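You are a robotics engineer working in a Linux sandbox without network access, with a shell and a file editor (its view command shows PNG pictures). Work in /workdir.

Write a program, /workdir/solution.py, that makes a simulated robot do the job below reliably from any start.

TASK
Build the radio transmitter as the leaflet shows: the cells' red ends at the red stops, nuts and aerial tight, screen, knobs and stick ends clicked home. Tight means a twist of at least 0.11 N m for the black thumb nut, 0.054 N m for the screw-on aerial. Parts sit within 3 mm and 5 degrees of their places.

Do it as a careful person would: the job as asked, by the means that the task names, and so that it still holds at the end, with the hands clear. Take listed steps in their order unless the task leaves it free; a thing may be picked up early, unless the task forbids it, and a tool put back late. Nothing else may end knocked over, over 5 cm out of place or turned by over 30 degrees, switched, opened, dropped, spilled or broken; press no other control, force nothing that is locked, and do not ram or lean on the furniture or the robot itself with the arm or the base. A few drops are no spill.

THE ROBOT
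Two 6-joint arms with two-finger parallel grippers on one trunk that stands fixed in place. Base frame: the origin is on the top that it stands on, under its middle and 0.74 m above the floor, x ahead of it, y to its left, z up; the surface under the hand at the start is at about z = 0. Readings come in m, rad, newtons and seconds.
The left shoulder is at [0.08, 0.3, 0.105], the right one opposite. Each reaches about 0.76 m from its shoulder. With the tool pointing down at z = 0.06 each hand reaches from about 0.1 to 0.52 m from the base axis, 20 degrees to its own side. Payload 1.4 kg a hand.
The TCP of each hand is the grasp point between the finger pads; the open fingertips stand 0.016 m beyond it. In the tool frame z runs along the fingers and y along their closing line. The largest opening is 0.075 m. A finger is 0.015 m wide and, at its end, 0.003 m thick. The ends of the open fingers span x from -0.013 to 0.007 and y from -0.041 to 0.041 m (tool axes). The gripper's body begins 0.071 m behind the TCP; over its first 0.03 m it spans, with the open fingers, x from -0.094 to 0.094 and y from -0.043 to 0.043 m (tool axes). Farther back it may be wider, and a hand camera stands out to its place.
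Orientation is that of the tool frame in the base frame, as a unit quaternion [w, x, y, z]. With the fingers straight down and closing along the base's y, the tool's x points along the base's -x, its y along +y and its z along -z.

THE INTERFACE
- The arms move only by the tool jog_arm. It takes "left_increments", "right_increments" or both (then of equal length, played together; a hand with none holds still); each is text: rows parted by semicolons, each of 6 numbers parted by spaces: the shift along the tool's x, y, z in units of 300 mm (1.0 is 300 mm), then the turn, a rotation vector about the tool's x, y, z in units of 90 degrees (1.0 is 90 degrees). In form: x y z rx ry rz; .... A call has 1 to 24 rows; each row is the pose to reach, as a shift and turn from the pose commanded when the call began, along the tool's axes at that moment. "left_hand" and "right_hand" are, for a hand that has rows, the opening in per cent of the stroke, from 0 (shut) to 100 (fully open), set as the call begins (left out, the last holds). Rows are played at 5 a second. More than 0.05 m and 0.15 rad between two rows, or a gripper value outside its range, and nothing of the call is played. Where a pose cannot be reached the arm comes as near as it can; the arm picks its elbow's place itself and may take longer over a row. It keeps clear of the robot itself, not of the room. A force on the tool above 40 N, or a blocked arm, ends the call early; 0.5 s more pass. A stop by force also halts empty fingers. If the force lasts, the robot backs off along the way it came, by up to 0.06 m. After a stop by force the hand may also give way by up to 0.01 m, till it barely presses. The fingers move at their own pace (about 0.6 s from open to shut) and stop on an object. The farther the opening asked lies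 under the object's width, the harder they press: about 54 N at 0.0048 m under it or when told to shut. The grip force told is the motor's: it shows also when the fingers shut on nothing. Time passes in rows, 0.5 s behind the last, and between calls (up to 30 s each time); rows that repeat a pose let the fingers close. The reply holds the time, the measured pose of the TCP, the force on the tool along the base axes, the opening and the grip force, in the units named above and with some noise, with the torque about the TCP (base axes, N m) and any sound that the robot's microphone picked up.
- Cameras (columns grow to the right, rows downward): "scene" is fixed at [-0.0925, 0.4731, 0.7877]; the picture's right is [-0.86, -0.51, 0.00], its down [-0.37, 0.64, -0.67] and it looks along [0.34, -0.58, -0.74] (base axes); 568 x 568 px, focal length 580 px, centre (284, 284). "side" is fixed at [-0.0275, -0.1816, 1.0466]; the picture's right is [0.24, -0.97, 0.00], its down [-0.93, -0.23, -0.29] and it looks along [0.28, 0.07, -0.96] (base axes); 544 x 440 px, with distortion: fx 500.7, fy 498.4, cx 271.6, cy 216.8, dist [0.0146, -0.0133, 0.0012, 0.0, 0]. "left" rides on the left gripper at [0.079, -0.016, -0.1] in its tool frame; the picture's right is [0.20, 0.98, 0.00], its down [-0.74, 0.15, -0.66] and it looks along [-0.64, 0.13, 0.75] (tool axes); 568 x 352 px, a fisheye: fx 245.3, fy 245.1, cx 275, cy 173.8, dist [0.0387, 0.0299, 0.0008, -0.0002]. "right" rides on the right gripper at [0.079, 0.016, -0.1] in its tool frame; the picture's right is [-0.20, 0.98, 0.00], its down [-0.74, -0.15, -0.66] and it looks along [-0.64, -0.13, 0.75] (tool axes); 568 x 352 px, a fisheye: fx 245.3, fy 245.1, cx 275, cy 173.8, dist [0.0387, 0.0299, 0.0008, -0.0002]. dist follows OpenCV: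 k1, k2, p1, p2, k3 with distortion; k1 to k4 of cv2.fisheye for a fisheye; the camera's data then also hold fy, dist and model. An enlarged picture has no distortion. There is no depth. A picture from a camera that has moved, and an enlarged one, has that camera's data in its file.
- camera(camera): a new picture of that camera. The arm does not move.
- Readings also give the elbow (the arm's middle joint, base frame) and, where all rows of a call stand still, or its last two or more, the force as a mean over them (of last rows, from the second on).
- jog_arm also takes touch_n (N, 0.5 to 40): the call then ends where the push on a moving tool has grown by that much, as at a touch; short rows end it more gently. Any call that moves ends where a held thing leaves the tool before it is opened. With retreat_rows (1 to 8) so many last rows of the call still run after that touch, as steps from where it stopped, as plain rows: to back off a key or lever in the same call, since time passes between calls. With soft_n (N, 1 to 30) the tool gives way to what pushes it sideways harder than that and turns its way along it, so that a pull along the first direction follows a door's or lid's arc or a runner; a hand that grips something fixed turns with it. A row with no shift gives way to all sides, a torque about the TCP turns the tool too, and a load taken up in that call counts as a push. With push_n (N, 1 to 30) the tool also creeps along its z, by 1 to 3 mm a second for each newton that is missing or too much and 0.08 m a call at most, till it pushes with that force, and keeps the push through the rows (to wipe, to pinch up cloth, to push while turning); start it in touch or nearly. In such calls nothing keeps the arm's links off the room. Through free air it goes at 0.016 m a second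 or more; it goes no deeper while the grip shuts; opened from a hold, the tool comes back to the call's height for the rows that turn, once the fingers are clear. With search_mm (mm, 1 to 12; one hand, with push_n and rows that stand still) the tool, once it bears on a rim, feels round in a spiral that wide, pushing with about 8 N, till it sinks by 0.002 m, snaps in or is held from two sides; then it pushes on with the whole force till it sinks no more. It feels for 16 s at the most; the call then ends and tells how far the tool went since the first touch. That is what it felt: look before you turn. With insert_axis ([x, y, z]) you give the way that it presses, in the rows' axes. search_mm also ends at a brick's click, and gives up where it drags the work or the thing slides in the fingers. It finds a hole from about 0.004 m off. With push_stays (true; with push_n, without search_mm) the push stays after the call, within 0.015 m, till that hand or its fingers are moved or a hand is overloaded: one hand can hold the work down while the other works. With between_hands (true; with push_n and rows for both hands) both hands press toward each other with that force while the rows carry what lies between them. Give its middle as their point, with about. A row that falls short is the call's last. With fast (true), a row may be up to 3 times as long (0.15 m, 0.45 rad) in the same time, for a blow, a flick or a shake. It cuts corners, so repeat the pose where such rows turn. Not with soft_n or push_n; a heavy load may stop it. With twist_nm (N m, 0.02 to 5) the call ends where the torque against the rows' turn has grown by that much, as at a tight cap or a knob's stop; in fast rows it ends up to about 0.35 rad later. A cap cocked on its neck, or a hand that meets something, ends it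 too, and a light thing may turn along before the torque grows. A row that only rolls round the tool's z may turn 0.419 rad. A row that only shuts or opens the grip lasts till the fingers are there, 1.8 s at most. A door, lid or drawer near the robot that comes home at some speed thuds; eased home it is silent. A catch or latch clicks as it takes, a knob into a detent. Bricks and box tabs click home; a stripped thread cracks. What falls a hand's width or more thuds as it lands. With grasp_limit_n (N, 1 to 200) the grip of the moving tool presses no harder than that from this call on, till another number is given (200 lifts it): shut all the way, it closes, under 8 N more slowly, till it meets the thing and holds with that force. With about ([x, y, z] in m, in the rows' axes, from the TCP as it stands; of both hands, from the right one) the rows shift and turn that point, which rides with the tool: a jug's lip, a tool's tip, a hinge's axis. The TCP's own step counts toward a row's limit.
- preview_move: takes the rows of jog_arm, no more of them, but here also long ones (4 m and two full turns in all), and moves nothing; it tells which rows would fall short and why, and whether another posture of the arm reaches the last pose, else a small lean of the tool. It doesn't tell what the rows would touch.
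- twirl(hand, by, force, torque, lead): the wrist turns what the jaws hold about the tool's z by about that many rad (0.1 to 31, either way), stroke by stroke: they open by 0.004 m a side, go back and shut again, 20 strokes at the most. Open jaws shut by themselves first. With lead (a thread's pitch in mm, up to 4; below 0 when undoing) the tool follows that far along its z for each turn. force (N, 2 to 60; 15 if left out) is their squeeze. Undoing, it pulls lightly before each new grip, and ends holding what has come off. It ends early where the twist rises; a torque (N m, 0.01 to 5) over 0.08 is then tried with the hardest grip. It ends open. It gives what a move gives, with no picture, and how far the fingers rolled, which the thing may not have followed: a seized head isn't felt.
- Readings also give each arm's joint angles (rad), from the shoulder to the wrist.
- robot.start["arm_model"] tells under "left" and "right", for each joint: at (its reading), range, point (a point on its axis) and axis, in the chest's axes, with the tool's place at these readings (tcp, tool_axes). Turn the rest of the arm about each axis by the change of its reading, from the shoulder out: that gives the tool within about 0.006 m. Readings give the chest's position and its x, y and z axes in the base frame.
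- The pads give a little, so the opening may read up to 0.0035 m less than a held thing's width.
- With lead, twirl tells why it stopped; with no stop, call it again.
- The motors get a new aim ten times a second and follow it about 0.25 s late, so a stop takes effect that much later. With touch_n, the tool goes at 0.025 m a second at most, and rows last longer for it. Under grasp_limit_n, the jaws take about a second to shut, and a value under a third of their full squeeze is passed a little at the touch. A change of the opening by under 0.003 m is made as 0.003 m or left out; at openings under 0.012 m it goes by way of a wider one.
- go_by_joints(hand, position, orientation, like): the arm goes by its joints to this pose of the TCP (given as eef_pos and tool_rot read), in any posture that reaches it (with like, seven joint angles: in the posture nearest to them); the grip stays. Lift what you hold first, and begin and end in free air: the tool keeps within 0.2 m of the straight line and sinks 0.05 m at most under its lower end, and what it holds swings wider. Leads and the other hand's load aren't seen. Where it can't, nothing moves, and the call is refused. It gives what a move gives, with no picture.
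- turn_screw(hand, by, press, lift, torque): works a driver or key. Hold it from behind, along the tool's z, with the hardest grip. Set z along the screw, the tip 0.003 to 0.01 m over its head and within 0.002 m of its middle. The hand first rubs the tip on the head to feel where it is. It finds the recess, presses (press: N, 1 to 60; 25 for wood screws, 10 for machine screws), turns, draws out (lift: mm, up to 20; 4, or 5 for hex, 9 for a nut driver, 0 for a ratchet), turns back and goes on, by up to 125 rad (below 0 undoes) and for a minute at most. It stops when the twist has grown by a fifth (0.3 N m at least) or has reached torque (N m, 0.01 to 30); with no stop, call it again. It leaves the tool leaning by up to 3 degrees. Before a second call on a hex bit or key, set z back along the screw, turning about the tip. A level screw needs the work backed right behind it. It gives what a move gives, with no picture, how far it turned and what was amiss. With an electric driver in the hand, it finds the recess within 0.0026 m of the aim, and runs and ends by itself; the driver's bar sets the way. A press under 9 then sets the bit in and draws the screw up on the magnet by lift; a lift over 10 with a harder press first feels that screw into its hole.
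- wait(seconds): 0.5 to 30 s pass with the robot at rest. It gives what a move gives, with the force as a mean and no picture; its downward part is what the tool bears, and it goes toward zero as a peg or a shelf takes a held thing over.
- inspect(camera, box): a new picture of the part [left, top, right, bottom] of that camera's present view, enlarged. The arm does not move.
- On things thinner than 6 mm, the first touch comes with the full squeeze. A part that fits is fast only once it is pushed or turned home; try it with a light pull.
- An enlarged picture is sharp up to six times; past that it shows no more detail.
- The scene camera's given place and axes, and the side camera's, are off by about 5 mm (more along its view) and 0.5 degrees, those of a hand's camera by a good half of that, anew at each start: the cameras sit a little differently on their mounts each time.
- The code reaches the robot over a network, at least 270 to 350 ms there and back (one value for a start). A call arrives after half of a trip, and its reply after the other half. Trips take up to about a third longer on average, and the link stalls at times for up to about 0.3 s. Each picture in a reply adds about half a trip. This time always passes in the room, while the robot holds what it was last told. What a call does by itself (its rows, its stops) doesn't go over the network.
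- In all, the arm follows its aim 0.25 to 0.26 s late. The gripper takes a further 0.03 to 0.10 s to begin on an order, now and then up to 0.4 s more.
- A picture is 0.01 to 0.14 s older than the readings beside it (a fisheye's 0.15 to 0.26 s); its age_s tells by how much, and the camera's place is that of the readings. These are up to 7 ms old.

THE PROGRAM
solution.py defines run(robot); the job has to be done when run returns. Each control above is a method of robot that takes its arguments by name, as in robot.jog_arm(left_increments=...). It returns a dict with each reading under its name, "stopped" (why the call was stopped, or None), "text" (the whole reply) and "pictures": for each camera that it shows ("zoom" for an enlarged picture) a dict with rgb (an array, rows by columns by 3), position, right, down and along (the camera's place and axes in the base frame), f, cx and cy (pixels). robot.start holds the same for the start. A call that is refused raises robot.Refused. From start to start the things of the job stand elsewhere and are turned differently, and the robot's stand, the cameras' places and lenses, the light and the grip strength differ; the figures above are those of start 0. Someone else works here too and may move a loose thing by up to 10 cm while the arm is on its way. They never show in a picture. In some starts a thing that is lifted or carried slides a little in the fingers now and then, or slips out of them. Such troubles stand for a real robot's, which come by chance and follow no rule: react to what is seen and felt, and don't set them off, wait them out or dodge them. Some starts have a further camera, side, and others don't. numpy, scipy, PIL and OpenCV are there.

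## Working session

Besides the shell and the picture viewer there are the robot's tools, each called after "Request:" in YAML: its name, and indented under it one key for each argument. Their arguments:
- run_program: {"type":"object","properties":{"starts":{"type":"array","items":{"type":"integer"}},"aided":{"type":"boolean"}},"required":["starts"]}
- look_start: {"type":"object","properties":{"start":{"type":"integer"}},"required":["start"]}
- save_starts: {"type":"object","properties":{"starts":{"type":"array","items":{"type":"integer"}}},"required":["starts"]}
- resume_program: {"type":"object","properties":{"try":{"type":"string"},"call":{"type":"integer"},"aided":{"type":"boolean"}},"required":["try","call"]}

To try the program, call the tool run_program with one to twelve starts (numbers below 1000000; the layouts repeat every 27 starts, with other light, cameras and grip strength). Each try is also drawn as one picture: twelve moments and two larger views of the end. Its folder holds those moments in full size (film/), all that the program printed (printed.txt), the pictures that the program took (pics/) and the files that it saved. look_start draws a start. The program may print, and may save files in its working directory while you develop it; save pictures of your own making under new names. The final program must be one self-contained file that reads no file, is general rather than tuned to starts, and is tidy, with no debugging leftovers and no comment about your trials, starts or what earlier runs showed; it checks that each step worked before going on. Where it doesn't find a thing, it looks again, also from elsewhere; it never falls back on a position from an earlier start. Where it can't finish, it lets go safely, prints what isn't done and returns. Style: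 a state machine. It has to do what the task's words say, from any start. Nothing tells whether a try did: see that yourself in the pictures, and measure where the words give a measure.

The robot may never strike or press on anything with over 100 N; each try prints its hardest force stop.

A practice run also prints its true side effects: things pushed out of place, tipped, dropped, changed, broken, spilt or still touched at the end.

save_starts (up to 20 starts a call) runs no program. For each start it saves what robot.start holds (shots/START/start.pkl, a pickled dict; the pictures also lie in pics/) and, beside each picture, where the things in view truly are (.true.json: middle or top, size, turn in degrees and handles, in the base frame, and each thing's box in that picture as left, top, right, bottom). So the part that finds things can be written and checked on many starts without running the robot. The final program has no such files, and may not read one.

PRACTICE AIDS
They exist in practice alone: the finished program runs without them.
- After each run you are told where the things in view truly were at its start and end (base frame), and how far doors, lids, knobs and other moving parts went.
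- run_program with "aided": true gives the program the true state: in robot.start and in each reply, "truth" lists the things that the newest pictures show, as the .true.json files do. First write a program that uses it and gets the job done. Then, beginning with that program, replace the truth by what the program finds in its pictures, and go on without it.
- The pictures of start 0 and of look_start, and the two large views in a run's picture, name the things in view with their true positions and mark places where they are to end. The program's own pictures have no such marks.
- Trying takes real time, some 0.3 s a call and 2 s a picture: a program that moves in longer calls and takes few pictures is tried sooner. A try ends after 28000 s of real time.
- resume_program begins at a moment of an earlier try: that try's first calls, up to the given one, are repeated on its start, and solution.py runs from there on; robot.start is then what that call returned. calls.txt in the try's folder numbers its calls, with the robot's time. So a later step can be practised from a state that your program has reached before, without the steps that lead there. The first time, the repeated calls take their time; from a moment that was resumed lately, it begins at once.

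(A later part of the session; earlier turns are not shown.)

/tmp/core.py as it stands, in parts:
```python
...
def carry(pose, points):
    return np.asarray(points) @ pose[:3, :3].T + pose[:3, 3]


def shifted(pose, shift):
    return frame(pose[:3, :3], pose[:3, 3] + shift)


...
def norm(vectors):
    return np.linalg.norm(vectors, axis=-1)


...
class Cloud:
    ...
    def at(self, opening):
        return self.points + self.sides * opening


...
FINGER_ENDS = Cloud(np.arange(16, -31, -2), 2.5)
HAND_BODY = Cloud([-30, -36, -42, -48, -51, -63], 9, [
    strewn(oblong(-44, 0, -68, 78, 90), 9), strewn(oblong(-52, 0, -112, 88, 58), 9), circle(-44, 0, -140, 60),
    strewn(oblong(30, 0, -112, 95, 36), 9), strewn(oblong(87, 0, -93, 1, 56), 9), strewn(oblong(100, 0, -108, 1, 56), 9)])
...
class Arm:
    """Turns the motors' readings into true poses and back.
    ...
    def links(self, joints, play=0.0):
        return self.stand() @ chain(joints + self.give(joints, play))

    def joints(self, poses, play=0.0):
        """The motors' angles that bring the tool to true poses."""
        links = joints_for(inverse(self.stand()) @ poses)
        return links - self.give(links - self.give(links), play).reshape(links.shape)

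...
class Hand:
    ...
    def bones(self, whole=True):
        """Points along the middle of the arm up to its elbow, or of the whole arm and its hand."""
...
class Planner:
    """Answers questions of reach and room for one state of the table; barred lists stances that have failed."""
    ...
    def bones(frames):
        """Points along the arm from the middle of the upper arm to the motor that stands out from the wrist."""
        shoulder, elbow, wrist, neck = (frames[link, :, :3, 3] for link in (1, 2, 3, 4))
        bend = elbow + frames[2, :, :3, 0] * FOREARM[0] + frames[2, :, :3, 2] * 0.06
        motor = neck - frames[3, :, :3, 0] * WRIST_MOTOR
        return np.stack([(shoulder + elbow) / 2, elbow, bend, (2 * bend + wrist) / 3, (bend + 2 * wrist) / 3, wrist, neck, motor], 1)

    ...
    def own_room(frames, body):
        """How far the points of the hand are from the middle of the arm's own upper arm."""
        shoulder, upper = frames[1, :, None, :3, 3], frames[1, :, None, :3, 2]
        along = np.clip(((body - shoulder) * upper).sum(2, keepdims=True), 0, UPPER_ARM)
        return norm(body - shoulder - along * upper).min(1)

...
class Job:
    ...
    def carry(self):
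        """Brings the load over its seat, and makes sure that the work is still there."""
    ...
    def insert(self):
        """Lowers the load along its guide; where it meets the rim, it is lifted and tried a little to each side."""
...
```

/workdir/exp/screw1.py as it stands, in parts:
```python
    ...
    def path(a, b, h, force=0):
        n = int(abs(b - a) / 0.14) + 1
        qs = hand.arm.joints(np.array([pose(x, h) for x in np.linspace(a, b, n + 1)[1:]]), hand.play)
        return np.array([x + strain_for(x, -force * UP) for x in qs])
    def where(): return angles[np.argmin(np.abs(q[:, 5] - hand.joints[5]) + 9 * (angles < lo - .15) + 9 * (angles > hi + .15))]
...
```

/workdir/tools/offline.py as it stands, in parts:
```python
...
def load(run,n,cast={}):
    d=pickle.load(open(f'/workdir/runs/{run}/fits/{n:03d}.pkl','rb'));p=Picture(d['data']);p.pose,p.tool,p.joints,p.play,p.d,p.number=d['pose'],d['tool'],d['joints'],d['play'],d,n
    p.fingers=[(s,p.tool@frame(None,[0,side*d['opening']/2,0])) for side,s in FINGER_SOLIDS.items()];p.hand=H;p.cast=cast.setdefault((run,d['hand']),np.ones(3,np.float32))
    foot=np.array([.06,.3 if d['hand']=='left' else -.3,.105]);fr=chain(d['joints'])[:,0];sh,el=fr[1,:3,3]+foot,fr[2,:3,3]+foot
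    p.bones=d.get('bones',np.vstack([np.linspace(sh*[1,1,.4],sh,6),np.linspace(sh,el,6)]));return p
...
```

```bash
cd /workdir; for f in runs/0{16,20,21,24,25}_start*/log.txt; do grep -B6 '== recover' $f | grep '== \|left the tool' | tail -n 30 | awk -v f=${f:5:12} '{print f, $0}' | cut -c1-140; done | grep -v 'approach\|choose' | head -40; python tools/stats.py 024 025 2>&1 | cut -c1-260 | head -30
```

```text
016_start9/l  405  705.1 == set_down module pat 0.97 real 955 cpu 77
016_start9/l  406  710.7 == recover module pat 0.97 real 962 cpu 77
020_start111  697 1274.2 == set_down stick end pat 0.95 real 2230 cpu 70
020_start111  698 1279.3    jog_arm left {} F [1.5, -0.1, -0.8] T -0.03 op 0.0 40.9 STOP heard: thud | stopped in row 18 (left hand): the he
020_start111  698 1279.3 == recover stick end pat 0.95 real 2237 cpu 70
024_start181  195  376.8 == carry cell pat 0.95 real 521 cpu 55 mem 326
024_start181  196  379.8    jog_arm left {} F [1.0, -0.1, -0.2] T 0.01 op 0.0 42.2 STOP stopped in row 5 (left hand): the held thing left th
024_start181  196  379.8 == recover cell pat 0.95 real 524 cpu 55 mem 326
024_start181  235  436.0 == set_down cell pat 0.97 real 592 cpu 61 mem 335
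024_start181  236  438.6    jog_arm right {} F [0.0, 0.1, -1.2] T -0.03 op 0.0 42.2 STOP stopped in row 5 (right hand): the held thing left 
024_start181  236  438.6 == recover cell pat 0.97 real 594 cpu 61 mem 335
025_start209  499  754.9    jog_arm right {} F [-0.6, 0.0, -1.3] T -0.01 op 0.0 40.4 STOP stopped in row 4 (right hand): the held thing left
025_start209  499  754.9 == recover face shell pat 0.87 real 1005 cpu 62 mem 342
025_start210  446  663.8    jog_arm left {} F [0.2, 0.1, -0.9] T 0.03 op 0.0 42.2 STOP stopped in row 4 (left hand): the held thing left the
025_start210  446  663.8 == recover face shell pat 0.97 real 863 cpu 47 mem 346
board 
 in -0.8 -0.1 0.1 0.2 0.3 0.3 0.3 0.3 0.4 0.4 0.4 0.5 0.5 0.5 0.5 0.6 0.6 0.6 0.7 0.9 1.1 
 rim 6.0 6.1 6.1 6.1 6.1 6.1 6.2 6.2 6.2 6.2 6.2 6.2 6.2 6.2 n 70
screen 
 in 1.5 1.6 1.6 1.8 1.8 1.9 2.0 2.1 2.1 2.1 2.2 2.2 2.2 2.3 2.5 2.5 2.6 2.6 2.7 2.8 4.4 
 rim n 0
cell 
 in 2.8 8.1 9.9 11.3 12.3 12.7 13.1 13.4 
 rim n 0
toggle 
 in 0.0 0.1 0.2 0.2 0.2 0.2 0.2 0.3 0.4 0.4 0.4 0.5 0.6 0.6 0.6 0.6 0.6 0.6 0.6 0.7 0.7 0.7 0.7 0.8 0.8 0.8 0.8 0.8 0.8 0.8 0.8 0.8 0.8 0.9 0.9 0.9 1.0 1.1 1.2 1.2 
 rim 3.9 4.4 5.4 5.8 7.1 7.4 9.2 9.2 9.5 n 9
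module 
 in 0.2 0.6 0.6 0.7 0.8 0.8 0.8 0.8 0.8 0.8 0.9 1.0 1.0 1.0 1.0 1.1 1.1 1.2 1.2 1.3 
 rim 5.8 5.9 6.2 11.8 n 4
red gimbal 
 in 0.0 0.1 0.3 0.3 0.3 0.3 0.3 0.3 0.4 0.4 0.4 0.5 0.6 0.6 0.6 0.6 0.6 0.7 0.9 1.0 
 rim n 0
blue gimbal 
 in -0.1 -0.0 0.0 -0.0 0.1 0.1 0.1 0.3 0.3 0.3 0.4 0.4 0.4 0.4 0.4 0.5 0.6 0.7 0.8 1.1 
 rim n 0
face shell 
 in 0.1 0.2 0.2 0.3 0.3 0.4 0.6 0.6 0.6 0.6 0.6 0.8 0.8 1.0 1.1 1.1 1.1 1.2 1.4 1.8 
 rim n 0
thumb nut 
 in 3.4 3.7 3.7 3.7 3.9 3.9 4.1 4.2 4.2 4.3 4.5 4.5 4.7 4.7 4.7 4.7 4.8 4.8 4.8 4.8 4.9 5.1 5.2 5.2 5.2 5.5 5.7 5.7 5.7 5.9 6.0 6.1 6.2 6.3 6.6 6.7 7.7 11.5 
 rim 10.9 11.3 11.4 11.5 11.5 11.6 11.6 11.7 11.7 11.7 11.8 12.0 12.1 12.1 n 18
knob 
 in -0.9 -0.2 -0.1 0.1 0.1 0.2 0.3 0.3 0.3 0.6 0.6 0.7 0.8 0.8 0.9 0.9 1.1 1.1 1.2 1.2 1.3 1.3 1.3 1.3 1.3 1.4 1.4 1.4 1.5 1.5 1.6 1.6 1.7 1.8 1.8 1.9 4.7 5.4 7.4 8.0 
 rim 7.5 7.6 7.8 8.2 8.2 8.2 8.3 8.7 8.8 9.5 9.6 9.6 10.0 10.1 n 50
```

```bash
cd /workdir; F='travel\|take_aim\|stroke\|ORACLE\|merit'; awk '$1>=827 && $1<=858' runs/025_start189/log.txt | grep -v "$F" | cut -c1-250; echo; awk '$1>=693 && $1<=735' runs/025_start214/log.txt | grep -v "$F\|glide" | cut -c1-170
```

```text
 827 1522.2  pic 152 locate face shell True 0.747 375 moved [-0.32 -0.22 -0.05 -0.07 -0.02  0.18] z 18.8 tilt 0.28
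 827 1522.2    seated? stick end 0.694 [ 0.42 -0.4   0.75  1.91  1.48  0.18]
 827 1522.2 == choose stick end pat 1.00 real 2303 cpu 72 mem 349
 827 1522.2 plan stick end [ 0.16 -0.53  0.01] 2 0.9s [('right', 40, '', 14, 28, 0.6, array([ 0.17, -0.54,  0.01])), ('right', 40, '', 14, 28, 0.27, array([ 0.1, -0.1,  0. ]))]
 827 1522.2 == approach stick end pat 0.97 real 2304 cpu 73 mem 349
 833 1532.2  pic 153 locate stick end True 0.689 239 moved [ 1.38 -1.97  1.02 -2.46 -3.45 -0.96] z 10.6 tilt 93.65
 833 1532.2 == grasp stick end pat 0.97 real 2313 cpu 73 mem 349
 834 1534.6    jog_arm right {} F [-0.1, 0.6, 5.1] T -0.04 op 0.028 0.0 STOP stopped in row 5 (right hand): the force on the tool passed its limit at 56 N (the readings are from after the stop) (hand on the robot's body); the commanded pose is now th
 834 1534.6    glide [  1.02  -2.02 -44.77] left [ 13.32   1.61 -34.25  -2.81  -2.67   4.61]
 836 1537.4    jog_arm right {} F [-1.8, 1.9, 16.2] T -0.06 op 0.028 0.1  
 836 1537.4    glide [ 13.32   1.61 -48.25] left [ 14.16   2.01 -48.09  -2.74  -2.76   4.96]
 838 1539.9    glide [13.14  4.03 10.68] left [ 0.89  0.1   2.6  -0.3   0.04  0.6 ]
 838 1539.9 == choose stick end pat 0.92 real 2318 cpu 73 mem 349
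 838 1539.9 plan stick end [ 0.17 -0.54  0.01] 2 0.9s [('right', 40, '', 14, 28, 0.61, array([ 0.17, -0.54,  0.01])), ('right', 40, '', 14, 28, 0.27, array([ 0.1, -0.1,  0. ]))]
 838 1539.9 == approach stick end pat 0.90 real 2319 cpu 74 mem 349
 843 1544.3  pic 154 locate stick end True 0.695 241 moved [ 0.08 -0.45 -0.2  -0.38  0.05 -0.04] z 10.4 tilt 93.88
 843 1544.3 == grasp stick end pat 0.90 real 2324 cpu 74 mem 349
 844 1546.7    jog_arm right {} F [0.6, 1.7, 4.6] T -0.1 op 0.028 0.0 STOP stopped in row 5 (right hand): the force on the tool passed its limit at 59 N (the readings are from after the stop) (hand on the robot's body); the commanded pose is now the 
 844 1546.7    glide [ -0.04   0.81 -47.65] left [  8.49   1.11 -36.81  -3.11  -1.19   4.13]
 846 1549.3    jog_arm right {} F [-3.5, 2.9, 16.6] T 0.05 op 0.028 0.2  
 846 1549.3    glide [  8.49   1.11 -50.81] left [  9.87   1.72 -50.68  -2.89  -1.3    4.7 ]
 848 1551.6    glide [ 9.91  0.91 10.96] left [ 1.09 -0.31  1.49 -0.17  0.13  0.43]
 848 1551.6 == choose stick end pat 0.85 real 2329 cpu 74 mem 349
 848 1551.6 plan stick end [ 0.17 -0.54  0.01] 2 0.9s [('right', 70, '', 14, 28, 0.13, array([ 0.17, -0.54,  0.01])), ('right', 70, '', 14, 28, 0.15, array([ 0.35, -0.08,  0.01]))]
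 848 1551.6 == approach stick end pat 0.82 real 2330 cpu 75 mem 349
 853 1556.7  pic 155 locate stick end True 0.621 249 moved [-0.72  0.23 -4.39  2.18  1.07 -0.96] z 6.0 tilt 91.59
 853 1556.7 == grasp stick end pat 0.82 real 2336 cpu 76 mem 349
 854 1559.4    glide [ -1.13   1.46 -49.01] left [-1.12 -0.01  0.18 -0.22  0.07  0.08]
 855 1561.1    glide [ -1.12  -0.01 -13.82] left [ 0.57 -0.6  -3.45 -0.29 -0.01  0.08]
 856 1562.2    glide [ 0.57 -0.6  -3.45] left [ 0.11 -1.11 -3.31  0.14 -0.09  0.11]
 857 1563.2    glide [ 0.11 -1.11 -3.31] left [ 0.71 -0.78 -3.26 -0.1  -0.07  0.01]
 858 1565.1    jog_arm right {'right_hand': 0.0} F [-0.4, 1.4, 6.3] T -0.03 op 0.013 53.6  

 693 1214.3  pic 120 locate face shell True 0.663 314 moved [-0.63 -0.59  0.64 -0.08 -0.07 -0.01] z 18.2 tilt 0.21
 693 1214.3    seated? knob 0.738 [-0.28  0.4  -1.11  0.5  -0.43 -0.21]
 693 1214.3 == choose knob pat 1.00 real 1818 cpu 50 mem 351
 693 1214.3 plan knob [ 0.47 -0.32  0.01] 2 0.0s [('right', 0, '', 18, 32, 0.1, array([ 0.47, -0.32,  0.  ])), ('right', 0, '', 18, 32, 0.02, array([ 0.26, -0.08,  0.04])
 693 1214.3 == approach knob pat 0.97 real 1818 cpu 50 mem 351
 698 1221.6  pic 121 locate knob True 0.668 448 moved [ 0.14  0.85  1.12 -0.18 -0.09 -0.98] z 1.3 tilt 0.23
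 698 1221.6 == grasp knob pat 0.97 real 1825 cpu 51 mem 351
 701 1227.3    jog_arm right {'right_hand': 0.0} F [0.9, -0.1, 0.8] T 0.03 op 0.017 58.7  
 703 1228.9  pic 122 load knob True 0.645 off [ 0.37  0.05 -4.31 -1.46  0.39 -0.03] SLID
 703 1228.9 == carry knob pat 0.97 real 1833 cpu 51 mem 351
 705 1235.0  pic 123 load knob True 0.744 off [-0.21  0.08  0.27 -0.02 -0.34 -0.05] 
 705 1235.0  pic 123 locate face shell True 0.802 155 moved [ 0.53  0.54 -0.28 -0.05  0.03 -0.19] z 17.9 tilt 0.26
 705 1235.0    guide board 0.825 42 [-0.13 -0.11  0.    0.   -0.    0.05]
 705 1235.0 == align knob pat 0.97 real 1841 cpu 51 mem 351
 708 1237.6  pic 124 load knob True 0.763 off [ 0.04  0.15 -0.06  0.14 -0.07 -0.06] 
 708 1237.6  pic 124 locate face shell True 0.822 146 moved [ 0.12 -0.46  0.15  0.02 -0.09  0.1 ] z 18.0 tilt 0.25
 708 1237.6    guide board 0.0 0 [0. 0. 0. 0. 0. 0.]
 712 1242.3 == insert knob pat 0.97 real 1851 cpu 51 mem 351
 716 1247.8    press 2.5 [-0.51  0.2   1.43 -0.14  0.07 -0.03]
 716 1247.8 == push knob pat 0.97 real 1865 cpu 52 mem 351 h 1.4
 717 1249.3    press 10 [-0.13 -0.11  0.53 -0.22 -0.07  0.01]
 718 1250.9    press 18 [-0.16 -0.13 -0.51 -0.38  0.13  0.14]
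 719 1252.5    press 25 [-0.48 -0.18 -1.1  -0.41  0.24  0.09]
 720 1254.1    press 31 [-1.79 -1.67 -4.7  -1.01  0.81  0.1 ]
 721 1255.7    press 36 [-1.6  -1.65 -6.63 -1.29  0.98 -0.01]
 721 1255.7 == retry knob pat 0.97 real 1890 cpu 52 mem 351 h -6.6
 723 1258.9 == carry knob pat 0.92 real 1898 cpu 52 mem 351
 725 1260.5  pic 125 load knob True 0.737 off [-0.12  0.1   0.17  0.43 -0.21 -0.04] 
 725 1260.5  pic 125 locate face shell True 0.875 160 moved [ 0.1   0.55  0.09 -0.   -0.02  0.03] z 18.1 tilt 0.26
 725 1260.5    guide board 0.793 42 [-0.47 -1.11 -0.02  0.04 -0.02  0.28]
 725 1260.5 == align knob pat 0.92 real 1902 cpu 52 mem 351
 727 1262.5  pic 126 load knob True 0.759 off [ 0.16  0.18 -0.16  0.38  0.02 -0.03] 
 727 1262.5  pic 126 locate face shell True 0.843 148 moved [-0.2  -0.37 -0.23 -0.06  0.03 -0.07] z 17.9 tilt 0.31
 727 1262.5    guide board 0.0 0 [0. 0. 0. 0. 0. 0.]
 731 1267.1 == insert knob pat 0.92 real 1910 cpu 52 mem 351
```

```bash
cd /workdir; cat src/h_plan.py; sed -n 34,123p src/f_world.py
```

```text
# ---------------------------------------------------------------- choosing grips, places and ways

LIFT = 0.045


class Stance:
    """A hand at a part: the grip, the part's pose as it is held, the opening round it, and how awkward it all is."""

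    def __init__(self, hand, grip, part, opening, cost):
        self.hand, self.grip, self.part, self.opening, self.cost = hand, grip, part, opening, cost
        self.tool = part @ grip.pose
        self.away = -self.tool[:3, 2] if grip.rough else UP


class Planner:
    """Answers questions of reach and room for one state of the table; barred lists stances that have failed."""

    def __init__(self, hands, relief, barred=()):
        self.hands, self.relief, self.barred = hands, relief, barred

    @staticmethod
    def bones(frames):
        """Points along the arm from the middle of the upper arm to the motor that stands out from the wrist."""
        shoulder, elbow, wrist, neck = (frames[link, :, :3, 3] for link in (1, 2, 3, 4))
        bend = elbow + frames[2, :, :3, 0] * FOREARM[0] + frames[2, :, :3, 2] * 0.06
        motor = neck - frames[3, :, :3, 0] * WRIST_MOTOR
        return np.stack([(shoulder + elbow) / 2, elbow, bend, (2 * bend + wrist) / 3, (bend + 2 * wrist) / 3, wrist, neck, motor], 1)

    @staticmethod
    def own_room(frames, body):
        """How far the points of the hand are from the middle of the arm's own upper arm."""
        shoulder, upper = frames[1, :, None, :3, 3], frames[1, :, None, :3, 2]
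        along = np.clip(((body - shoulder) * upper).sum(2, keepdims=True), 0, UPPER_ARM)
        return norm(body - shoulder - along * upper).min(1)

    def arm_room(self, frames):
        return self.relief.over(self.relief.wide, self.bones(frames)) - 0.045

    def elbow_room(self, frames, body):
        """How far the points of the hand keep outside the zone round the robot that its controller may forbid."""
        feet = [norm(body - hand.foot + 0.01 * UP).min(1) for hand in self.hands]
        return np.minimum(self.own_room(frames, body) - 0.048, np.min(feet, 0) - 0.066)

    def opening_at(self, hand, tool, grip):
        """The opening that leaves the hand most room at that pose, and a cost for how little that is."""
        relief, width, best = self.relief, grip.width, (None, np.inf)
        frames = hand.arm.links(hand.arm.joints(tool))
        for spare in (10 * MM, 7 * MM) if grip.rough else (14 * MM, 8 * MM, 4 * MM):
            opening = min(width + spare, STROKE)
            body = carry(tool, HAND_BODY.at(opening))
            ends = carry(tool, np.vstack([FINGER_ENDS.at(between) for between in (width, (width + opening) / 2, opening + MM)]))
            if relief.over(relief.exact, ends) > 0.2 * MM and relief.over(relief.fine, body) > 2 * MM and self.arm_room(frames)[0] > 0:
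                elbow_room = self.elbow_room(frames, np.vstack([body[::3], ends[::40]])[None])[0]
                headroom = relief.over(relief.coarse, body)
                cost = (25 * (14 * MM - spare) + 0.4 * (relief.over(relief.fine, ends) < 0.2 * MM)
                        + 0.6 * (headroom < 5 * MM) + 70 * max(0.015 - elbow_room, 0))
                if elbow_room > -0.015 and headroom > -0.04:
                    best = min(best, (opening, cost), key=lambda pair: pair[1])
            if best[1] < 0.2:
                break
        return best

    def is_barred(self, hand, tool):
        return any(stance.hand is hand and norm(gap(stance.tool, tool) * [1, 1, 1, 0.04, 0.04, 0.04]) < 6 * MM for stance in self.barred)

    def stances(self, kind, grips, pose, lift, most_lean=52 * DEG, least_room=0.06, push=0.0):
        """For each hand and grip, the best stance at a part from which it can be lifted that far and given that push."""
        found, parts = {}, kind.spins(pose)
        tools = parts[None] @ np.array([grip.pose for grip in grips])[:, None]
        leans = np.arccos(np.clip(-tools[..., 2, 2], -1, 1))
        raised = tools.copy()
        raised[..., 2, 3] += lift
        for hand in self.hands:
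            joints = hand.arm.joints(np.stack([tools, raised]).reshape(-1, 4, 4)).reshape((2,) + leans.shape + (6,))
            room = hand.arm.room(joints).min(0)
            costs = 0.3 * leans + 0.06 * np.abs(joints[0, ..., 5]) + 4 * np.maximum(0.3 - room, 0)
            if push:
                strain = strain_for(joints[0].reshape(-1, 6), -push * UP).reshape(joints[0].shape)
                costs += 30 * np.maximum(0.04 - joint_room(joints[0] + strain), 0)
            costs[(room < least_room) | (leans > most_lean) | (np.abs(tools[..., 2, 1]) > 0.3)] = np.inf
            for number, grip in enumerate(grips):
                best = None
                for spin in np.argsort(costs[number]):
                    cost = costs[number, spin] + grip.cost
                    if cost >= (best.cost if best else np.inf):
                        break
                    opening, tightness = self.opening_at(hand, tools[number, spin], grip)
                    if cost + tightness < (best.cost if best else np.inf) and not self.is_barred(hand, tools[number, spin]):
                        best = Stance(hand, grip, parts[spin], opening, cost + tightness)
                if best:
                    found[hand, grip] = best
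        return found

    def granted(self, stances, most=None):
        """The easiest of the stances; of those near an arm's foot, only such as the robot's controller allows."""
        allowed = ((key, stance) for key, stance in sorted(stances.items(), key=lambda item: item[1].cost)
                   if min(norm((stance.tool[:3, 3] - hand.foot)[:2]) for hand in self.hands) > 0.16 or stance.hand.reaches(stance.tool))
        return dict(itertools.islice(allowed, most))

    def free_spots(self, radius, count):
        """Well-spread points within easy reach that have that much bare table round them."""
        bare = cv2.distanceTransform((self.relief.coarse[::2, ::2] < 2 * MM).astype(np.uint8), cv2.DIST_L2, 5) * 4 * MM
        points = np.stack(np.indices(bare.shape), 2) * 4 * MM + Relief.CORNER
        reach = np.array([norm(points - hand.foot[:2]) for hand in self.hands])
        merit = (np.minimum(bare, radius + 0.05) - 0.3 * np.maximum(np.abs(reach - 0.29).min(0) - 0.05, 0)
                 - 0.2 * np.maximum(reach.max(0) - 0.38, 0))
        merit[(bare < radius) | (points[..., 0] < 0.1) | (reach.min(0) > 0.46)] = -np.inf
        spots = []
        while len(spots) < count and merit.max() > -np.inf:
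            spots.append(points[np.unravel_index(merit.argmax(), merit.shape)])
            merit[norm(points - spots[-1]) < 0.06] = -np.inf
        return spots

    def transfer(self, thing, goals):
        """The stances to take and to leave a part with, on the easiest way to one of the goal stances."""
        kind, pose = thing.kind, thing.rested
        here = self.granted(self.stances(kind, kind.grips, pose, LIFT))
        ways = {key: (stance.cost, stance) for key, stance in goals.items()}

        def easiest():
            return min(((here[key].cost + ways[key][0], here[key], ways[key][1]) for key in here if key in ways),
                       key=lambda way: way[0], default=(np.inf, None, None))

        if easiest()[0] > 1.8 and goals:
            grips = kind.grips
            if abs(pose[2, 2]) < 0.7 and kind.rough_grips and min([9] + [stance.cost for stance in here.values()]) > 1.2:
                here.update(self.granted(self.stances(kind, kind.rough_grips, pose, LIFT), 8))
                grips = grips + list({grip: None for _, grip in here if grip.rough})
            stops = self.stops(thing, grips)
            for stop in stops * 4:
                onward = [stance.cost + ways[key][0] for key, stance in stop.items() if key in ways and not stance.grip.rough]
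                for key, stance in stop.items() if onward else ():
                    cost = min(onward) + stance.cost + 1
                    if cost < ways.get(key, (np.inf,))[0]:
                        ways[key] = cost, stance
        return easiest()[1:]

    def stops(self, thing, grips):
        """The stances at places on the table where the part could be set down on its way."""
        kind = thing.kind
        rests = [rest for rest in kind.stances if rest is kind.stances[0] or thing.pose[2, 2] < 0.7 and abs(rest[2, 2]) < 0.7]
        stops = []
        for spot in self.free_spots(kind.size / 2 + 8 * MM, 9):
            for rest in rests:
                lying = abs(rest[2, 2]) < 0.7
                for yaw in np.arange(0, 360 if lying else 360 / (kind.turns or 8), 45) * DEG:
                    stops.append(self.stances(kind, grips if lying else kind.grips, frame(rot_z(yaw), [*spot, 0]) @ rest, LIFT,
                                              least_room=0.16))
        return stops

    def leeway(self, hand, path, opening, margin):
        """How much room the arm and its load have to spare at rows of joint angles; below zero it isn't enough."""
        frames = hand.arm.links(path)
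        points = [HAND_BODY.at(opening)[::2], HAND_ROUGH.at(opening)]
        if hand.load:
            points.append(carry(hand.in_hand, hand.load.shape.points[::12]))
        points = np.vstack(points) @ frames[6, :, :3, :3].transpose(0, 2, 1) + frames[6, :, None, :3, 3]
        other = hand.body.other(hand)
        theirs = np.vstack([self.bones(other.arm.links(other.joints))[0], carry(other.pose, HAND_BODY.at(other.opening)[::16]),
                            carry(other.pose, HAND_ROUGH.at(other.opening)[::16])])
        apart = cKDTree(theirs).query(np.concatenate([points[:, ::8], self.bones(frames)], 1), distance_upper_bound=0.1)[0].min(1)
        return np.min([self.relief.over(self.relief.coarse, points) - margin, self.arm_room(frames),
                       self.elbow_room(frames, points[:, ::3]) + 0.018 - 2 * min(margin, 0.01), apart - 0.06,
                       0.2 * (hand.arm.room(path) - 0.02)], 0)

    def turning(self, hand, part, grip, opening):
        """The postures of the longest clear stroke that turns a part clockwise about its axis, through the present one."""
        angles = np.arange(-30, 31) * 0.14
        path, lifted = (hand.arm.joints(np.array([part @ frame(rot_z(-angle), height * UP) @ grip.pose for angle in angles]), hand.play)
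                        for height in (0, 0.022))
        frames = hand.arm.links(path)
        body = HAND_BODY.at(opening) @ frames[6, :, :3, :3].transpose(0, 2, 1) + frames[6, :, None, :3, 3]
        room = np.min([self.relief.over(self.relief.fine, body), self.arm_room(frames), self.elbow_room(frames, body[:, ::3]) - 5 * MM], 0)
        clear = ((room >= min(room[30], 0)) & (hand.arm.room(path) > 0.035) & (hand.arm.room(lifted) > 0)
                 & (np.abs(path[:, 5] - path[30, 5] - angles) < 1.5))
        before, after = (np.logical_and.accumulate(side).sum() for side in (clear[29::-1], clear[31:]))
        return path[30 - before:31 + after]

    def raised(self, hand, pose, opening, margin, away=UP):
        """The joint angles on the way straight up from a pose till the hand is clear, or as clear as it gets."""
        path = hand.arm.joints(np.array([shifted(pose, height * away) for height in np.arange(0, 0.13, 0.01)]))
        path = path[:max(np.logical_and.accumulate(hand.arm.room(path) > 0.03).sum(), 1)]
        return list(path[:np.minimum(self.leeway(hand, path, opening, margin), 0).argmax() + 1])

    def passable(self, hand, path, opening, margin):
        """Whether a path is clear, once it has left a tight place in which it may begin."""
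        leeway = np.minimum(self.leeway(hand, path, opening, margin), 0)
        return leeway[-1] == 0 and (leeway >= np.maximum.accumulate(leeway) - 2 * MM).all()

    def route(self, hand, pose, opening):
        """Waypoints from where the hand is to a pose: up, across by the joints, and down."""
        for margin in (0.02, 0.01, 4 * MM):
            up, down = self.raised(hand, hand.pose, opening, margin), self.raised(hand, pose, opening, margin)[::-1]
            start, end = up[-1], down[0]
            for via in self.detours(start, end) if self.passable(hand, end[None], opening, margin) else ():
                corners = [start] + via + [end]
                path = np.vstack([np.linspace(a, b, int(np.abs(b - a).sum() / 0.06) + 2) for a, b in zip(corners, corners[1:])])
                if all(self.passable(hand, part, opening, margin) for part in (np.vstack([path[::5], end]), path)):
                    return up[2:-1:2] + up[1:][-1:] + via + down[:-1:2] + down[-1:]
        return None

    @staticmethod
    def detours(start, end):
        yield []
        for lift in (0.15, 0.3, 0.5):
            yield [(start + end) / 2 - [0, lift, 0, 0, 0, 0]]
            yield [joints - [0, lift, 0, 0, 0, 0] for joints in (start, end)]
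        for folded in ([0.1, 1.5, 1.2, 0], [-0.1, 1.7, 1.3, 0], [0.3, 1.1, 1.3, 0], [-0.4, 2.0, 1.0, 0]):
            for roll in ((start[5], end[5]), (start[5], start[5]), (end[5], end[5]), (0, 0)):
                yield [np.r_[joints[0], folded, turn] for joints, turn in zip((start, end), roll)]
        chance = np.random.default_rng(0)
        for _ in range(40):
            yield [(start + end) / 2 + chance.normal(0, [0.3, 0.3, 0.3, 0.3, 0.4, 0.7]) - [0, 0.25, 0, 0, 0, 0]]
class Relief:
    """The heights over the table in cells of 1 mm, and widened copies of them for bulkier parts of the arms."""

    CORNER, CELLS, TALL = np.array([-0.4, -1.0]), (1240, 1900), 1.0

    def __init__(self, room, feet, things):
        heights = np.zeros(self.CELLS, np.float32)
        hulls = [carry(thing.pose, solid.corners) for thing in things for solid in thing.shape.solids]
        for corners in sorted(hulls, key=lambda hull: hull[:, 2].max()):
            self.draw(heights, corners)
        heights = np.maximum(heights, room)
        self.wide = cv2.dilate(cv2.dilate(heights, np.ones((9, 9)))[::8, ::8], disc(5))
        self.exact = heights = np.maximum(heights, feet)
        self.fine = cv2.dilate(heights, disc(1.5))
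        self.coarse = cv2.dilate(cv2.dilate(heights, np.ones((3, 3)))[::2, ::2], disc(3))

    @classmethod
    def draw(cls, heights, corners):
        cells = np.rint((corners[:, 1::-1] - cls.CORNER[::-1]) / MM * 16).astype(np.int32)
        cv2.fillConvexPoly(heights, cv2.convexHull(cells), float(corners[:, 2].max()), shift=4)

    def over(self, heights, points):
        """How high the lowest of the points is over one of the maps."""
        cells = np.rint((points[..., :2] - self.CORNER) / (MM * round(self.CELLS[0] / len(heights)))).astype(int)
        cells = np.clip(cells, 0, np.array(heights.shape) - 1)
        return (points[..., 2] - heights[cells[..., 0], cells[..., 1]]).min(-1)


def opened(mask, radius):
    return cv2.morphologyEx(mask.astype(np.uint8), cv2.MORPH_OPEN, disc(max(radius, 1))) > 0


def widened(mask, radius):
    return cv2.dilate(mask.astype(np.uint8), disc(radius)) > 0


class Chart:
    """What is known of the table and the room round it, in cells of 4 mm."""

    PITCH, UNSEEN, FRONT = 4 * MM, 70 * MM, 0.47

    def __init__(self, feet, wall):
        self.post, self.plates = np.zeros((2,) + Relief.CELLS, np.float32)
        Relief.draw(self.post, circle(0, 0, 65, 108))
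        Relief.draw(self.post, oblong(-150, 0, 1000, 350, 60))
        for x, y, _ in np.array(feet) / MM:
            Relief.draw(self.plates, oblong(x, y, 2, 73, 201, 6))
            Relief.draw(self.plates, circle(x, y, 150, 84))
        self.fixed = (self.post + self.plates)[::4, ::4] > 0
        self.x, self.y = np.indices(self.fixed.shape) * self.PITCH + Relief.CORNER[:, None, None]
        self.points = np.stack([self.x, self.y, 0 * self.x], 2)
        reach = np.min([norm(self.points[..., :2] - foot[:2]) for foot in feet], 0)
        self.bench = (self.x > 0) & (self.y < 0.63) & (reach < 0.58) & ~self.fixed
        self.bare, self.explained, self.wall = np.zeros_like(self.fixed), np.zeros_like(self.fixed), wall
        self.update([])

    def cell(self, point):
        return tuple(np.clip(np.rint((point[:2] - Relief.CORNER) / self.PITCH), 0, np.array(self.x.shape) - 1).astype(int))

    def add(self, picture, table, shown):
        """Notes where a picture shows the table, and gives the cells of which it shows the whole surroundings."""
        pixels = picture.project(self.points)
        inside = picture.holds(pixels) & (unit(picture.pose[:3, 3] - self.points)[..., 2] > 0.4)
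        u, v = np.moveaxis(np.clip(np.rint(pixels), 0, picture.size - 1).astype(int), 2, 0)
        self.bare |= opened(inside & table[v, u], 2)
        return ~widened(~(inside & shown[v, u] | self.fixed), 6)

    def around(self, point, radius):
        return self.bench & (norm(self.points[..., :2] - point[:2]) < radius)

    def update(self, things):
        """Takes what is neither bare nor explained for a foreign thing, for a wall, or for the leaflet that leans away."""
        covered = np.zeros(Relief.CELLS, np.float32)
        for thing in things:
            Relief.draw(covered, carry(thing.pose, thing.shape.corners))
        self.explained |= covered[::4, ::4] > 0
        unknown = ~(self.bare | self.fixed | self.explained)
        wide = widened(opened(unknown, 11), 3) & unknown
        self.wall = min([self.wall, *self.y[0, self.bare.sum(0) > 25] + 0.01])
        self.walled = wide & ((self.x > self.FRONT) | (self.y < self.wall))
        self.open = self.bench & widened(~self.walled, 9)
        self.puzzling = opened(unknown & self.bench & ~self.walled & ~widened(self.explained, 2), 1)
        foot = np.maximum.accumulate(np.where(self.walled, 0, self.x), 0)
        foreign = wide | opened(unknown, 2) & ~widened(self.explained, 10)
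        heights = np.where(self.walled, np.minimum(0.02 + 2.2 * (self.x - foot), 0.28), foreign * self.UNSEEN)
        heights[(self.y < self.wall) | wide & (self.x > 0.68)] = Relief.TALL
        self.room = np.maximum(np.kron(heights.astype(np.float32), np.ones((4, 4), np.float32)), self.post)

    def relief(self, things, blanket=0.0):
        return Relief(np.maximum(self.room, np.float32(blanket)), self.plates, things)
```

```bash
cd /workdir; awk '$1>=830 && $1<=845' runs/025_start189/log.txt | grep 'travel\|STOP' | cut -c1-420; python - <<'E'
import sys,pickle,numpy as np
sys.path.insert(0,'/tmp'); import core as C
np.set_printoptions(precision=3,suppress=True,linewidth=200)
d=pickle.load(open('runs/025_start189/fits/153.pkl','rb'))
print(d['joints'],d['errors'][:6]); print(d['tool']); print(d['pose'][:3,3])
a=C.Arm([0.06,-0.3,0.105],d['mount']);a.errors=d['errors']
for dz in (0,-0.01,-0.02,-0.03,-0.045,-0.06):
    t=C.shifted(d['tool'],dz*C.UP); q=a.joints(t); fr=a.links(q)
    body=C.carry(t,C.HAND_BODY.at(0.028))
    feet=C.norm(body-a.foot+0.01*C.UP)
    print(dz,q,'own',C.Planner.own_room(fr,body[None]),'foot',feet.min(),body[feet.argmin()], 'wrist',fr[3,0,:3,3],'bones',C.Planner.bones(fr)[0,-1])
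E
ls runs/025_start189/film; ls runs/025_start189/pics | sed -n '1,6p'
```

```text
 832 1532.2    travel right 2 q [-1.52 -0.66  2.62  0.38 -0.58 -0.53] left [ 0.1  -0.61 -0.85  0.24  0.05 -0.2 ]
 834 1534.6    jog_arm right {} F [-0.1, 0.6, 5.1] T -0.04 op 0.028 0.0 STOP stopped in row 5 (right hand): the force on the tool passed its limit at 56 N (the readings are from after the stop) (hand on the robot's body); the commanded pose is now the measured one
 842 1544.3    travel right 3 q [-1.5  -0.66  2.62  0.37 -0.55 -0.49] left [-0.09  0.7  -3.41  0.19  0.03  0.28]
 844 1546.7    jog_arm right {} F [0.6, 1.7, 4.6] T -0.1 op 0.028 0.0 STOP stopped in row 5 (right hand): the force on the tool passed its limit at 59 N (the readings are from after the stop) (hand on the robot's body); the commanded pose is now the measured one
[-1.522 -0.659  2.621  0.381 -0.583 -0.534] [-0.007 -0.007  0.     0.108  0.019 -0.031]
[[-0.468  0.684  0.559  0.152]
 [ 0.436  0.73  -0.527 -0.522]
 [-0.768 -0.002 -0.64   0.077]
 [ 0.     0.     0.     1.   ]]
[ 0.07  -0.424  0.079]
0 [-1.52  -0.659  2.621  0.381 -0.583 -0.534] own [0.086] foot 0.10395242643651699 [ 0.064 -0.401  0.069] wrist [ 0.077 -0.405  0.274] bones [ 0.082 -0.497  0.255]
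-0.01 [-1.52  -0.651  2.659  0.336 -0.583 -0.534] own [0.09] foot 0.10690884126688288 [ 0.064 -0.401  0.059] wrist [ 0.077 -0.405  0.264] bones [ 0.082 -0.497  0.245]
-0.02 [-1.521 -0.64   2.695  0.289 -0.583 -0.535] own [0.095] foot 0.11069278982849627 [ 0.064 -0.401  0.049] wrist [ 0.077 -0.405  0.254] bones [ 0.082 -0.497  0.235]
-0.03 [-1.521 -0.626  2.731  0.239 -0.584 -0.535] own [0.101] foot 0.11522277161656776 [ 0.064 -0.401  0.039] wrist [ 0.077 -0.405  0.244] bones [ 0.082 -0.497  0.225]
-0.045 [-1.522 -0.597  2.782  0.158 -0.584 -0.536] own [0.11] foot 0.12316461412412485 [ 0.064 -0.401  0.025] wrist [ 0.078 -0.405  0.229] bones [ 0.082 -0.497  0.21 ]
-0.06 [-1.522 -0.558  2.832  0.069 -0.584 -0.536] own [0.117] foot 0.1323123748894044 [ 0.064 -0.401  0.01 ] wrist [ 0.078 -0.405  0.214] bones [ 0.081 -0.497  0.195]
00_0s.png
01_42s.png
02_96s.png
03_159s.png
04_281s.png
05_433s.png
06_703s.png
07_872s.png
08_1076s.png
09_1328s.png
10_1637s.png
11_1968s.png
000_left.json
000_left.png
000_right.json
000_right.png
000_scene.json
000_scene.png
```

```bash
cd /workdir; grep -n "HAND_BODY\|HAND_ROUGH\|FINGER_ENDS" -A6 src/b_shapes.py src/c_parts.py | cut -c1-200 | head -50; python - <<'E'
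import cv2,numpy as np
a=cv2.imread('runs/025_start189/film/00_0s.png');b=cv2.imread('runs/025_start189/film/11_1968s.png')
c=cv2.imread('runs/025_start189/pics/000_side.png')
ims=[a,b]+([cv2.resize(c,(c.shape[1]*a.shape[0]//c.shape[0],a.shape[0]))] if c is not None else [])
cv2.imwrite('view/m.jpg',np.hstack(ims))
E
```

```text
src/c_parts.py:39:FINGER_ENDS = Cloud(np.arange(16, -31, -2), 2.5)
src/c_parts.py:40:HAND_BODY = Cloud([-30, -36, -42, -48, -51, -63], 9, [
src/c_parts.py-41-    strewn(oblong(-44, 0, -68, 78, 90), 9), strewn(oblong(-52, 0, -112, 88, 58), 9), circle(-44, 0, -140, 60),
src/c_parts.py-42-    strewn(oblong(30, 0, -112, 95, 36), 9), strewn(oblong(87, 0, -93, 1, 56), 9), strewn(oblong(100, 0, -108, 1, 56), 9)])
src/c_parts.py:43:HAND_ROUGH = Cloud([16, 6, -4, -15, -24], 9, [])
src/c_parts.py-44-
src/c_parts.py-45-
src/c_parts.py-46-# ---------------------------------------------------------------- the parts (z up from their feet)
src/c_parts.py-47-
src/c_parts.py-48-def casing(top, length, width, colour):
src/c_parts.py-49-    return Solid([oblong(0, 0, 0, length, width), oblong(0, 0, top - 0.6, length, width),
--
src/c_parts.py:197:            hand = np.vstack([cloud.at((width + 3) * MM) for cloud in (FINGER_ENDS, HAND_BODY)])
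src/c_parts.py-198-            for depth in np.arange(bite, -0.1, -0.5):
src/c_parts.py-199-                pose = frame(turn, np.array(point) * MM) @ frame(None, [0, 0, depth * MM - FINGERTIP])
src/c_parts.py-200-                tools = [spun @ pose for stance in self.stances for spun in self.spins(stance)]
src/c_parts.py:201:                lowest = [carry(tool, FINGER_ENDS.at(width * MM))[:, 2].min() for tool in tools if tool[2, 2] < -0.6]
src/c_parts.py-202-                if lowest and min(lowest) > 1.1 * MM and depth_in(self.shape.solids, carry(pose, hand)) < -0.2 * MM:
src/c_parts.py-203-                    yield Grip(pose, width * MM, lean, 0.15 * rank)
src/c_parts.py-204-                    break
src/c_parts.py-205-
src/c_parts.py-206-    def fetches(self, rest):
src/c_parts.py-207-        """Rough grips for a round part that lies in a tight place: tilted, askew, or by its ends."""
--
src/c_parts.py:216:            excess = max(1.1 * MM - carry(tool, FINGER_ENDS.at(width + 6 * MM))[:, 2].min(), 0) / rise[2]
src/c_parts.py-217-            bite = 4 * MM + excess * rise @ turn[:, 2]
src/c_parts.py-218-            if bite > (0 if 0 < abs(swing) < 90 else -1.5 * MM):
src/c_parts.py-219-                yield Grip(inverse(rest) @ shifted(tool, excess * rise), width, lean, swings[swing] + 0.012 * abs(tilt) + 60 * excess, across)
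src/c_parts.py-220-
src/c_parts.py-221-
src/c_parts.py-222-UPRIGHT = (0, 20, -20, 38, -38)
```

View /workdir/view/m.jpg

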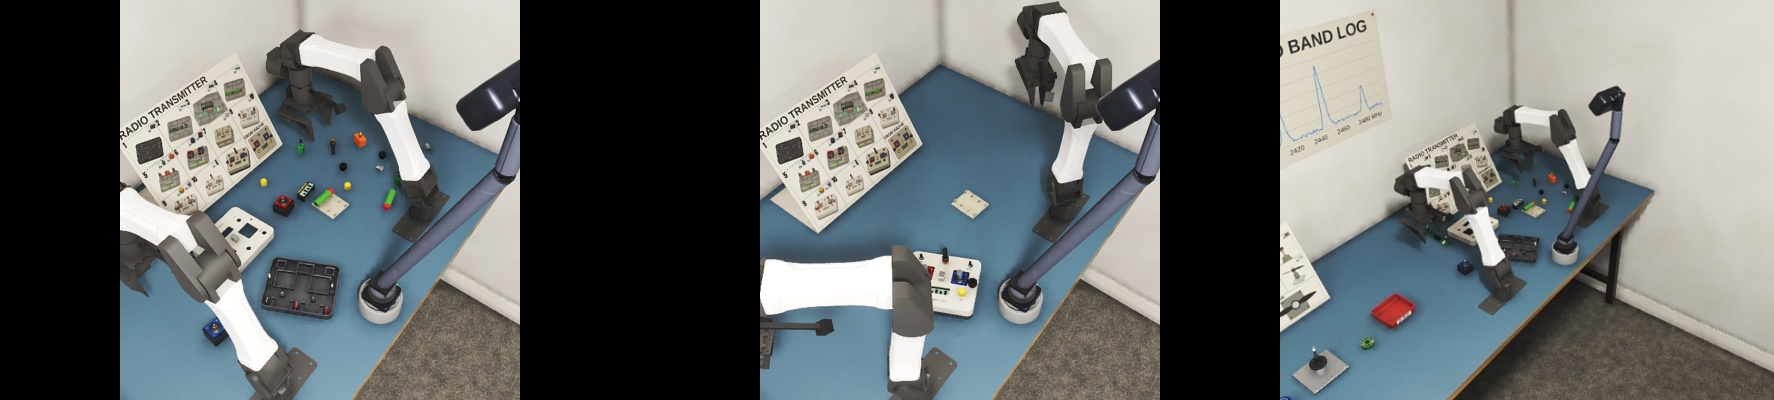

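```bash
cd /workdir; grep -h "robot's\|on the" runs/0*/log.txt | grep STOP | sed 's/.*limit at//' | cut -c1-120 | sort | uniq -c; python - <<'E'
import sys,pickle,glob,numpy as np
sys.path.insert(0,'/tmp'); import core as C
np.set_printoptions(precision=3,suppress=True,linewidth=200)
rows=[]
for f in glob.glob('runs/02[0145]_start*/fits/*.pkl'):
    d=pickle.load(open(f,'rb'))
    st=d['state'][0]
    t=d['tool']
    if st=='grasp': t=C.shifted(t,-0.025*C.UP)
    b=np.vstack([C.carry(t,C.HAND_BODY.at(d['opening'])),C.carry(t,C.FINGER_ENDS.at(d['opening']))])
    for fy in (0.3,-0.3):
        r=b-[0.06,fy,0]
        ins=(np.abs(r[:,0])<0.0365+0.002)&(np.abs(r[:,1])<0.1005+0.002)
        if ins.any():
            k=np.where(ins,r[:,2],9).argmin()
            if r[k,2]<0.1: rows.append((round(r[k,2],3),r[k,:2],st,f[5:]))
rows.sort(key=lambda r:r[0])
for r in rows[:15]: print(r)
E
```

```text
      5  40 N (the readings are from after the stop); the commanded pose is now the measured one
      1  56 N (the readings are from after the stop) (hand on the robot's body); the commanded pose is now the measured one
      1  59 N (the readings are from after the stop) (hand on the robot's body); the commanded pose is now the measured one
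(np.float64(0.017), array([ 0.038, -0.101]), 'grasp', '020_start110/fits/094.pkl')
(np.float64(0.067), array([ 0.034, -0.094]), 'approach', '020_start110/fits/093.pkl')
(np.float64(0.068), array([-0.035, -0.102]), 'approach', '020_start110/fits/137.pkl')
(np.float64(0.069), array([ 0.007, -0.099]), 'approach', '021_start135/fits/163.pkl')
(np.float64(0.069), array([ 0.004, -0.101]), 'approach', '025_start189/fits/153.pkl')
(np.float64(0.069), array([0.033, 0.096]), 'grasp', '025_start215/fits/052.pkl')
(np.float64(0.07), array([0.006, 0.078]), 'approach', '021_start118/fits/138.pkl')
(np.float64(0.07), array([0.009, 0.073]), 'approach', '021_start118/fits/139.pkl')
(np.float64(0.071), array([ 0.009, -0.101]), 'approach', '025_start189/fits/154.pkl')
(np.float64(0.071), array([0.003, 0.086]), 'approach', '021_start118/fits/137.pkl')
(np.float64(0.081), array([-0.038, -0.099]), 'survey', '021_start115/fits/048.pkl')
(np.float64(0.086), array([0.037, 0.057]), 'grasp', '024_start169/fits/126.pkl')
(np.float64(0.086), array([0.032, 0.1  ]), 'grasp', '025_start207/fits/049.pkl')
(np.float64(0.087), array([-0.038,  0.099]), 'search', '025_start209/fits/203.pkl')
(np.float64(0.089), array([ 0.017, -0.101]), 'grasp', '025_start210/fits/050.pkl')
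```

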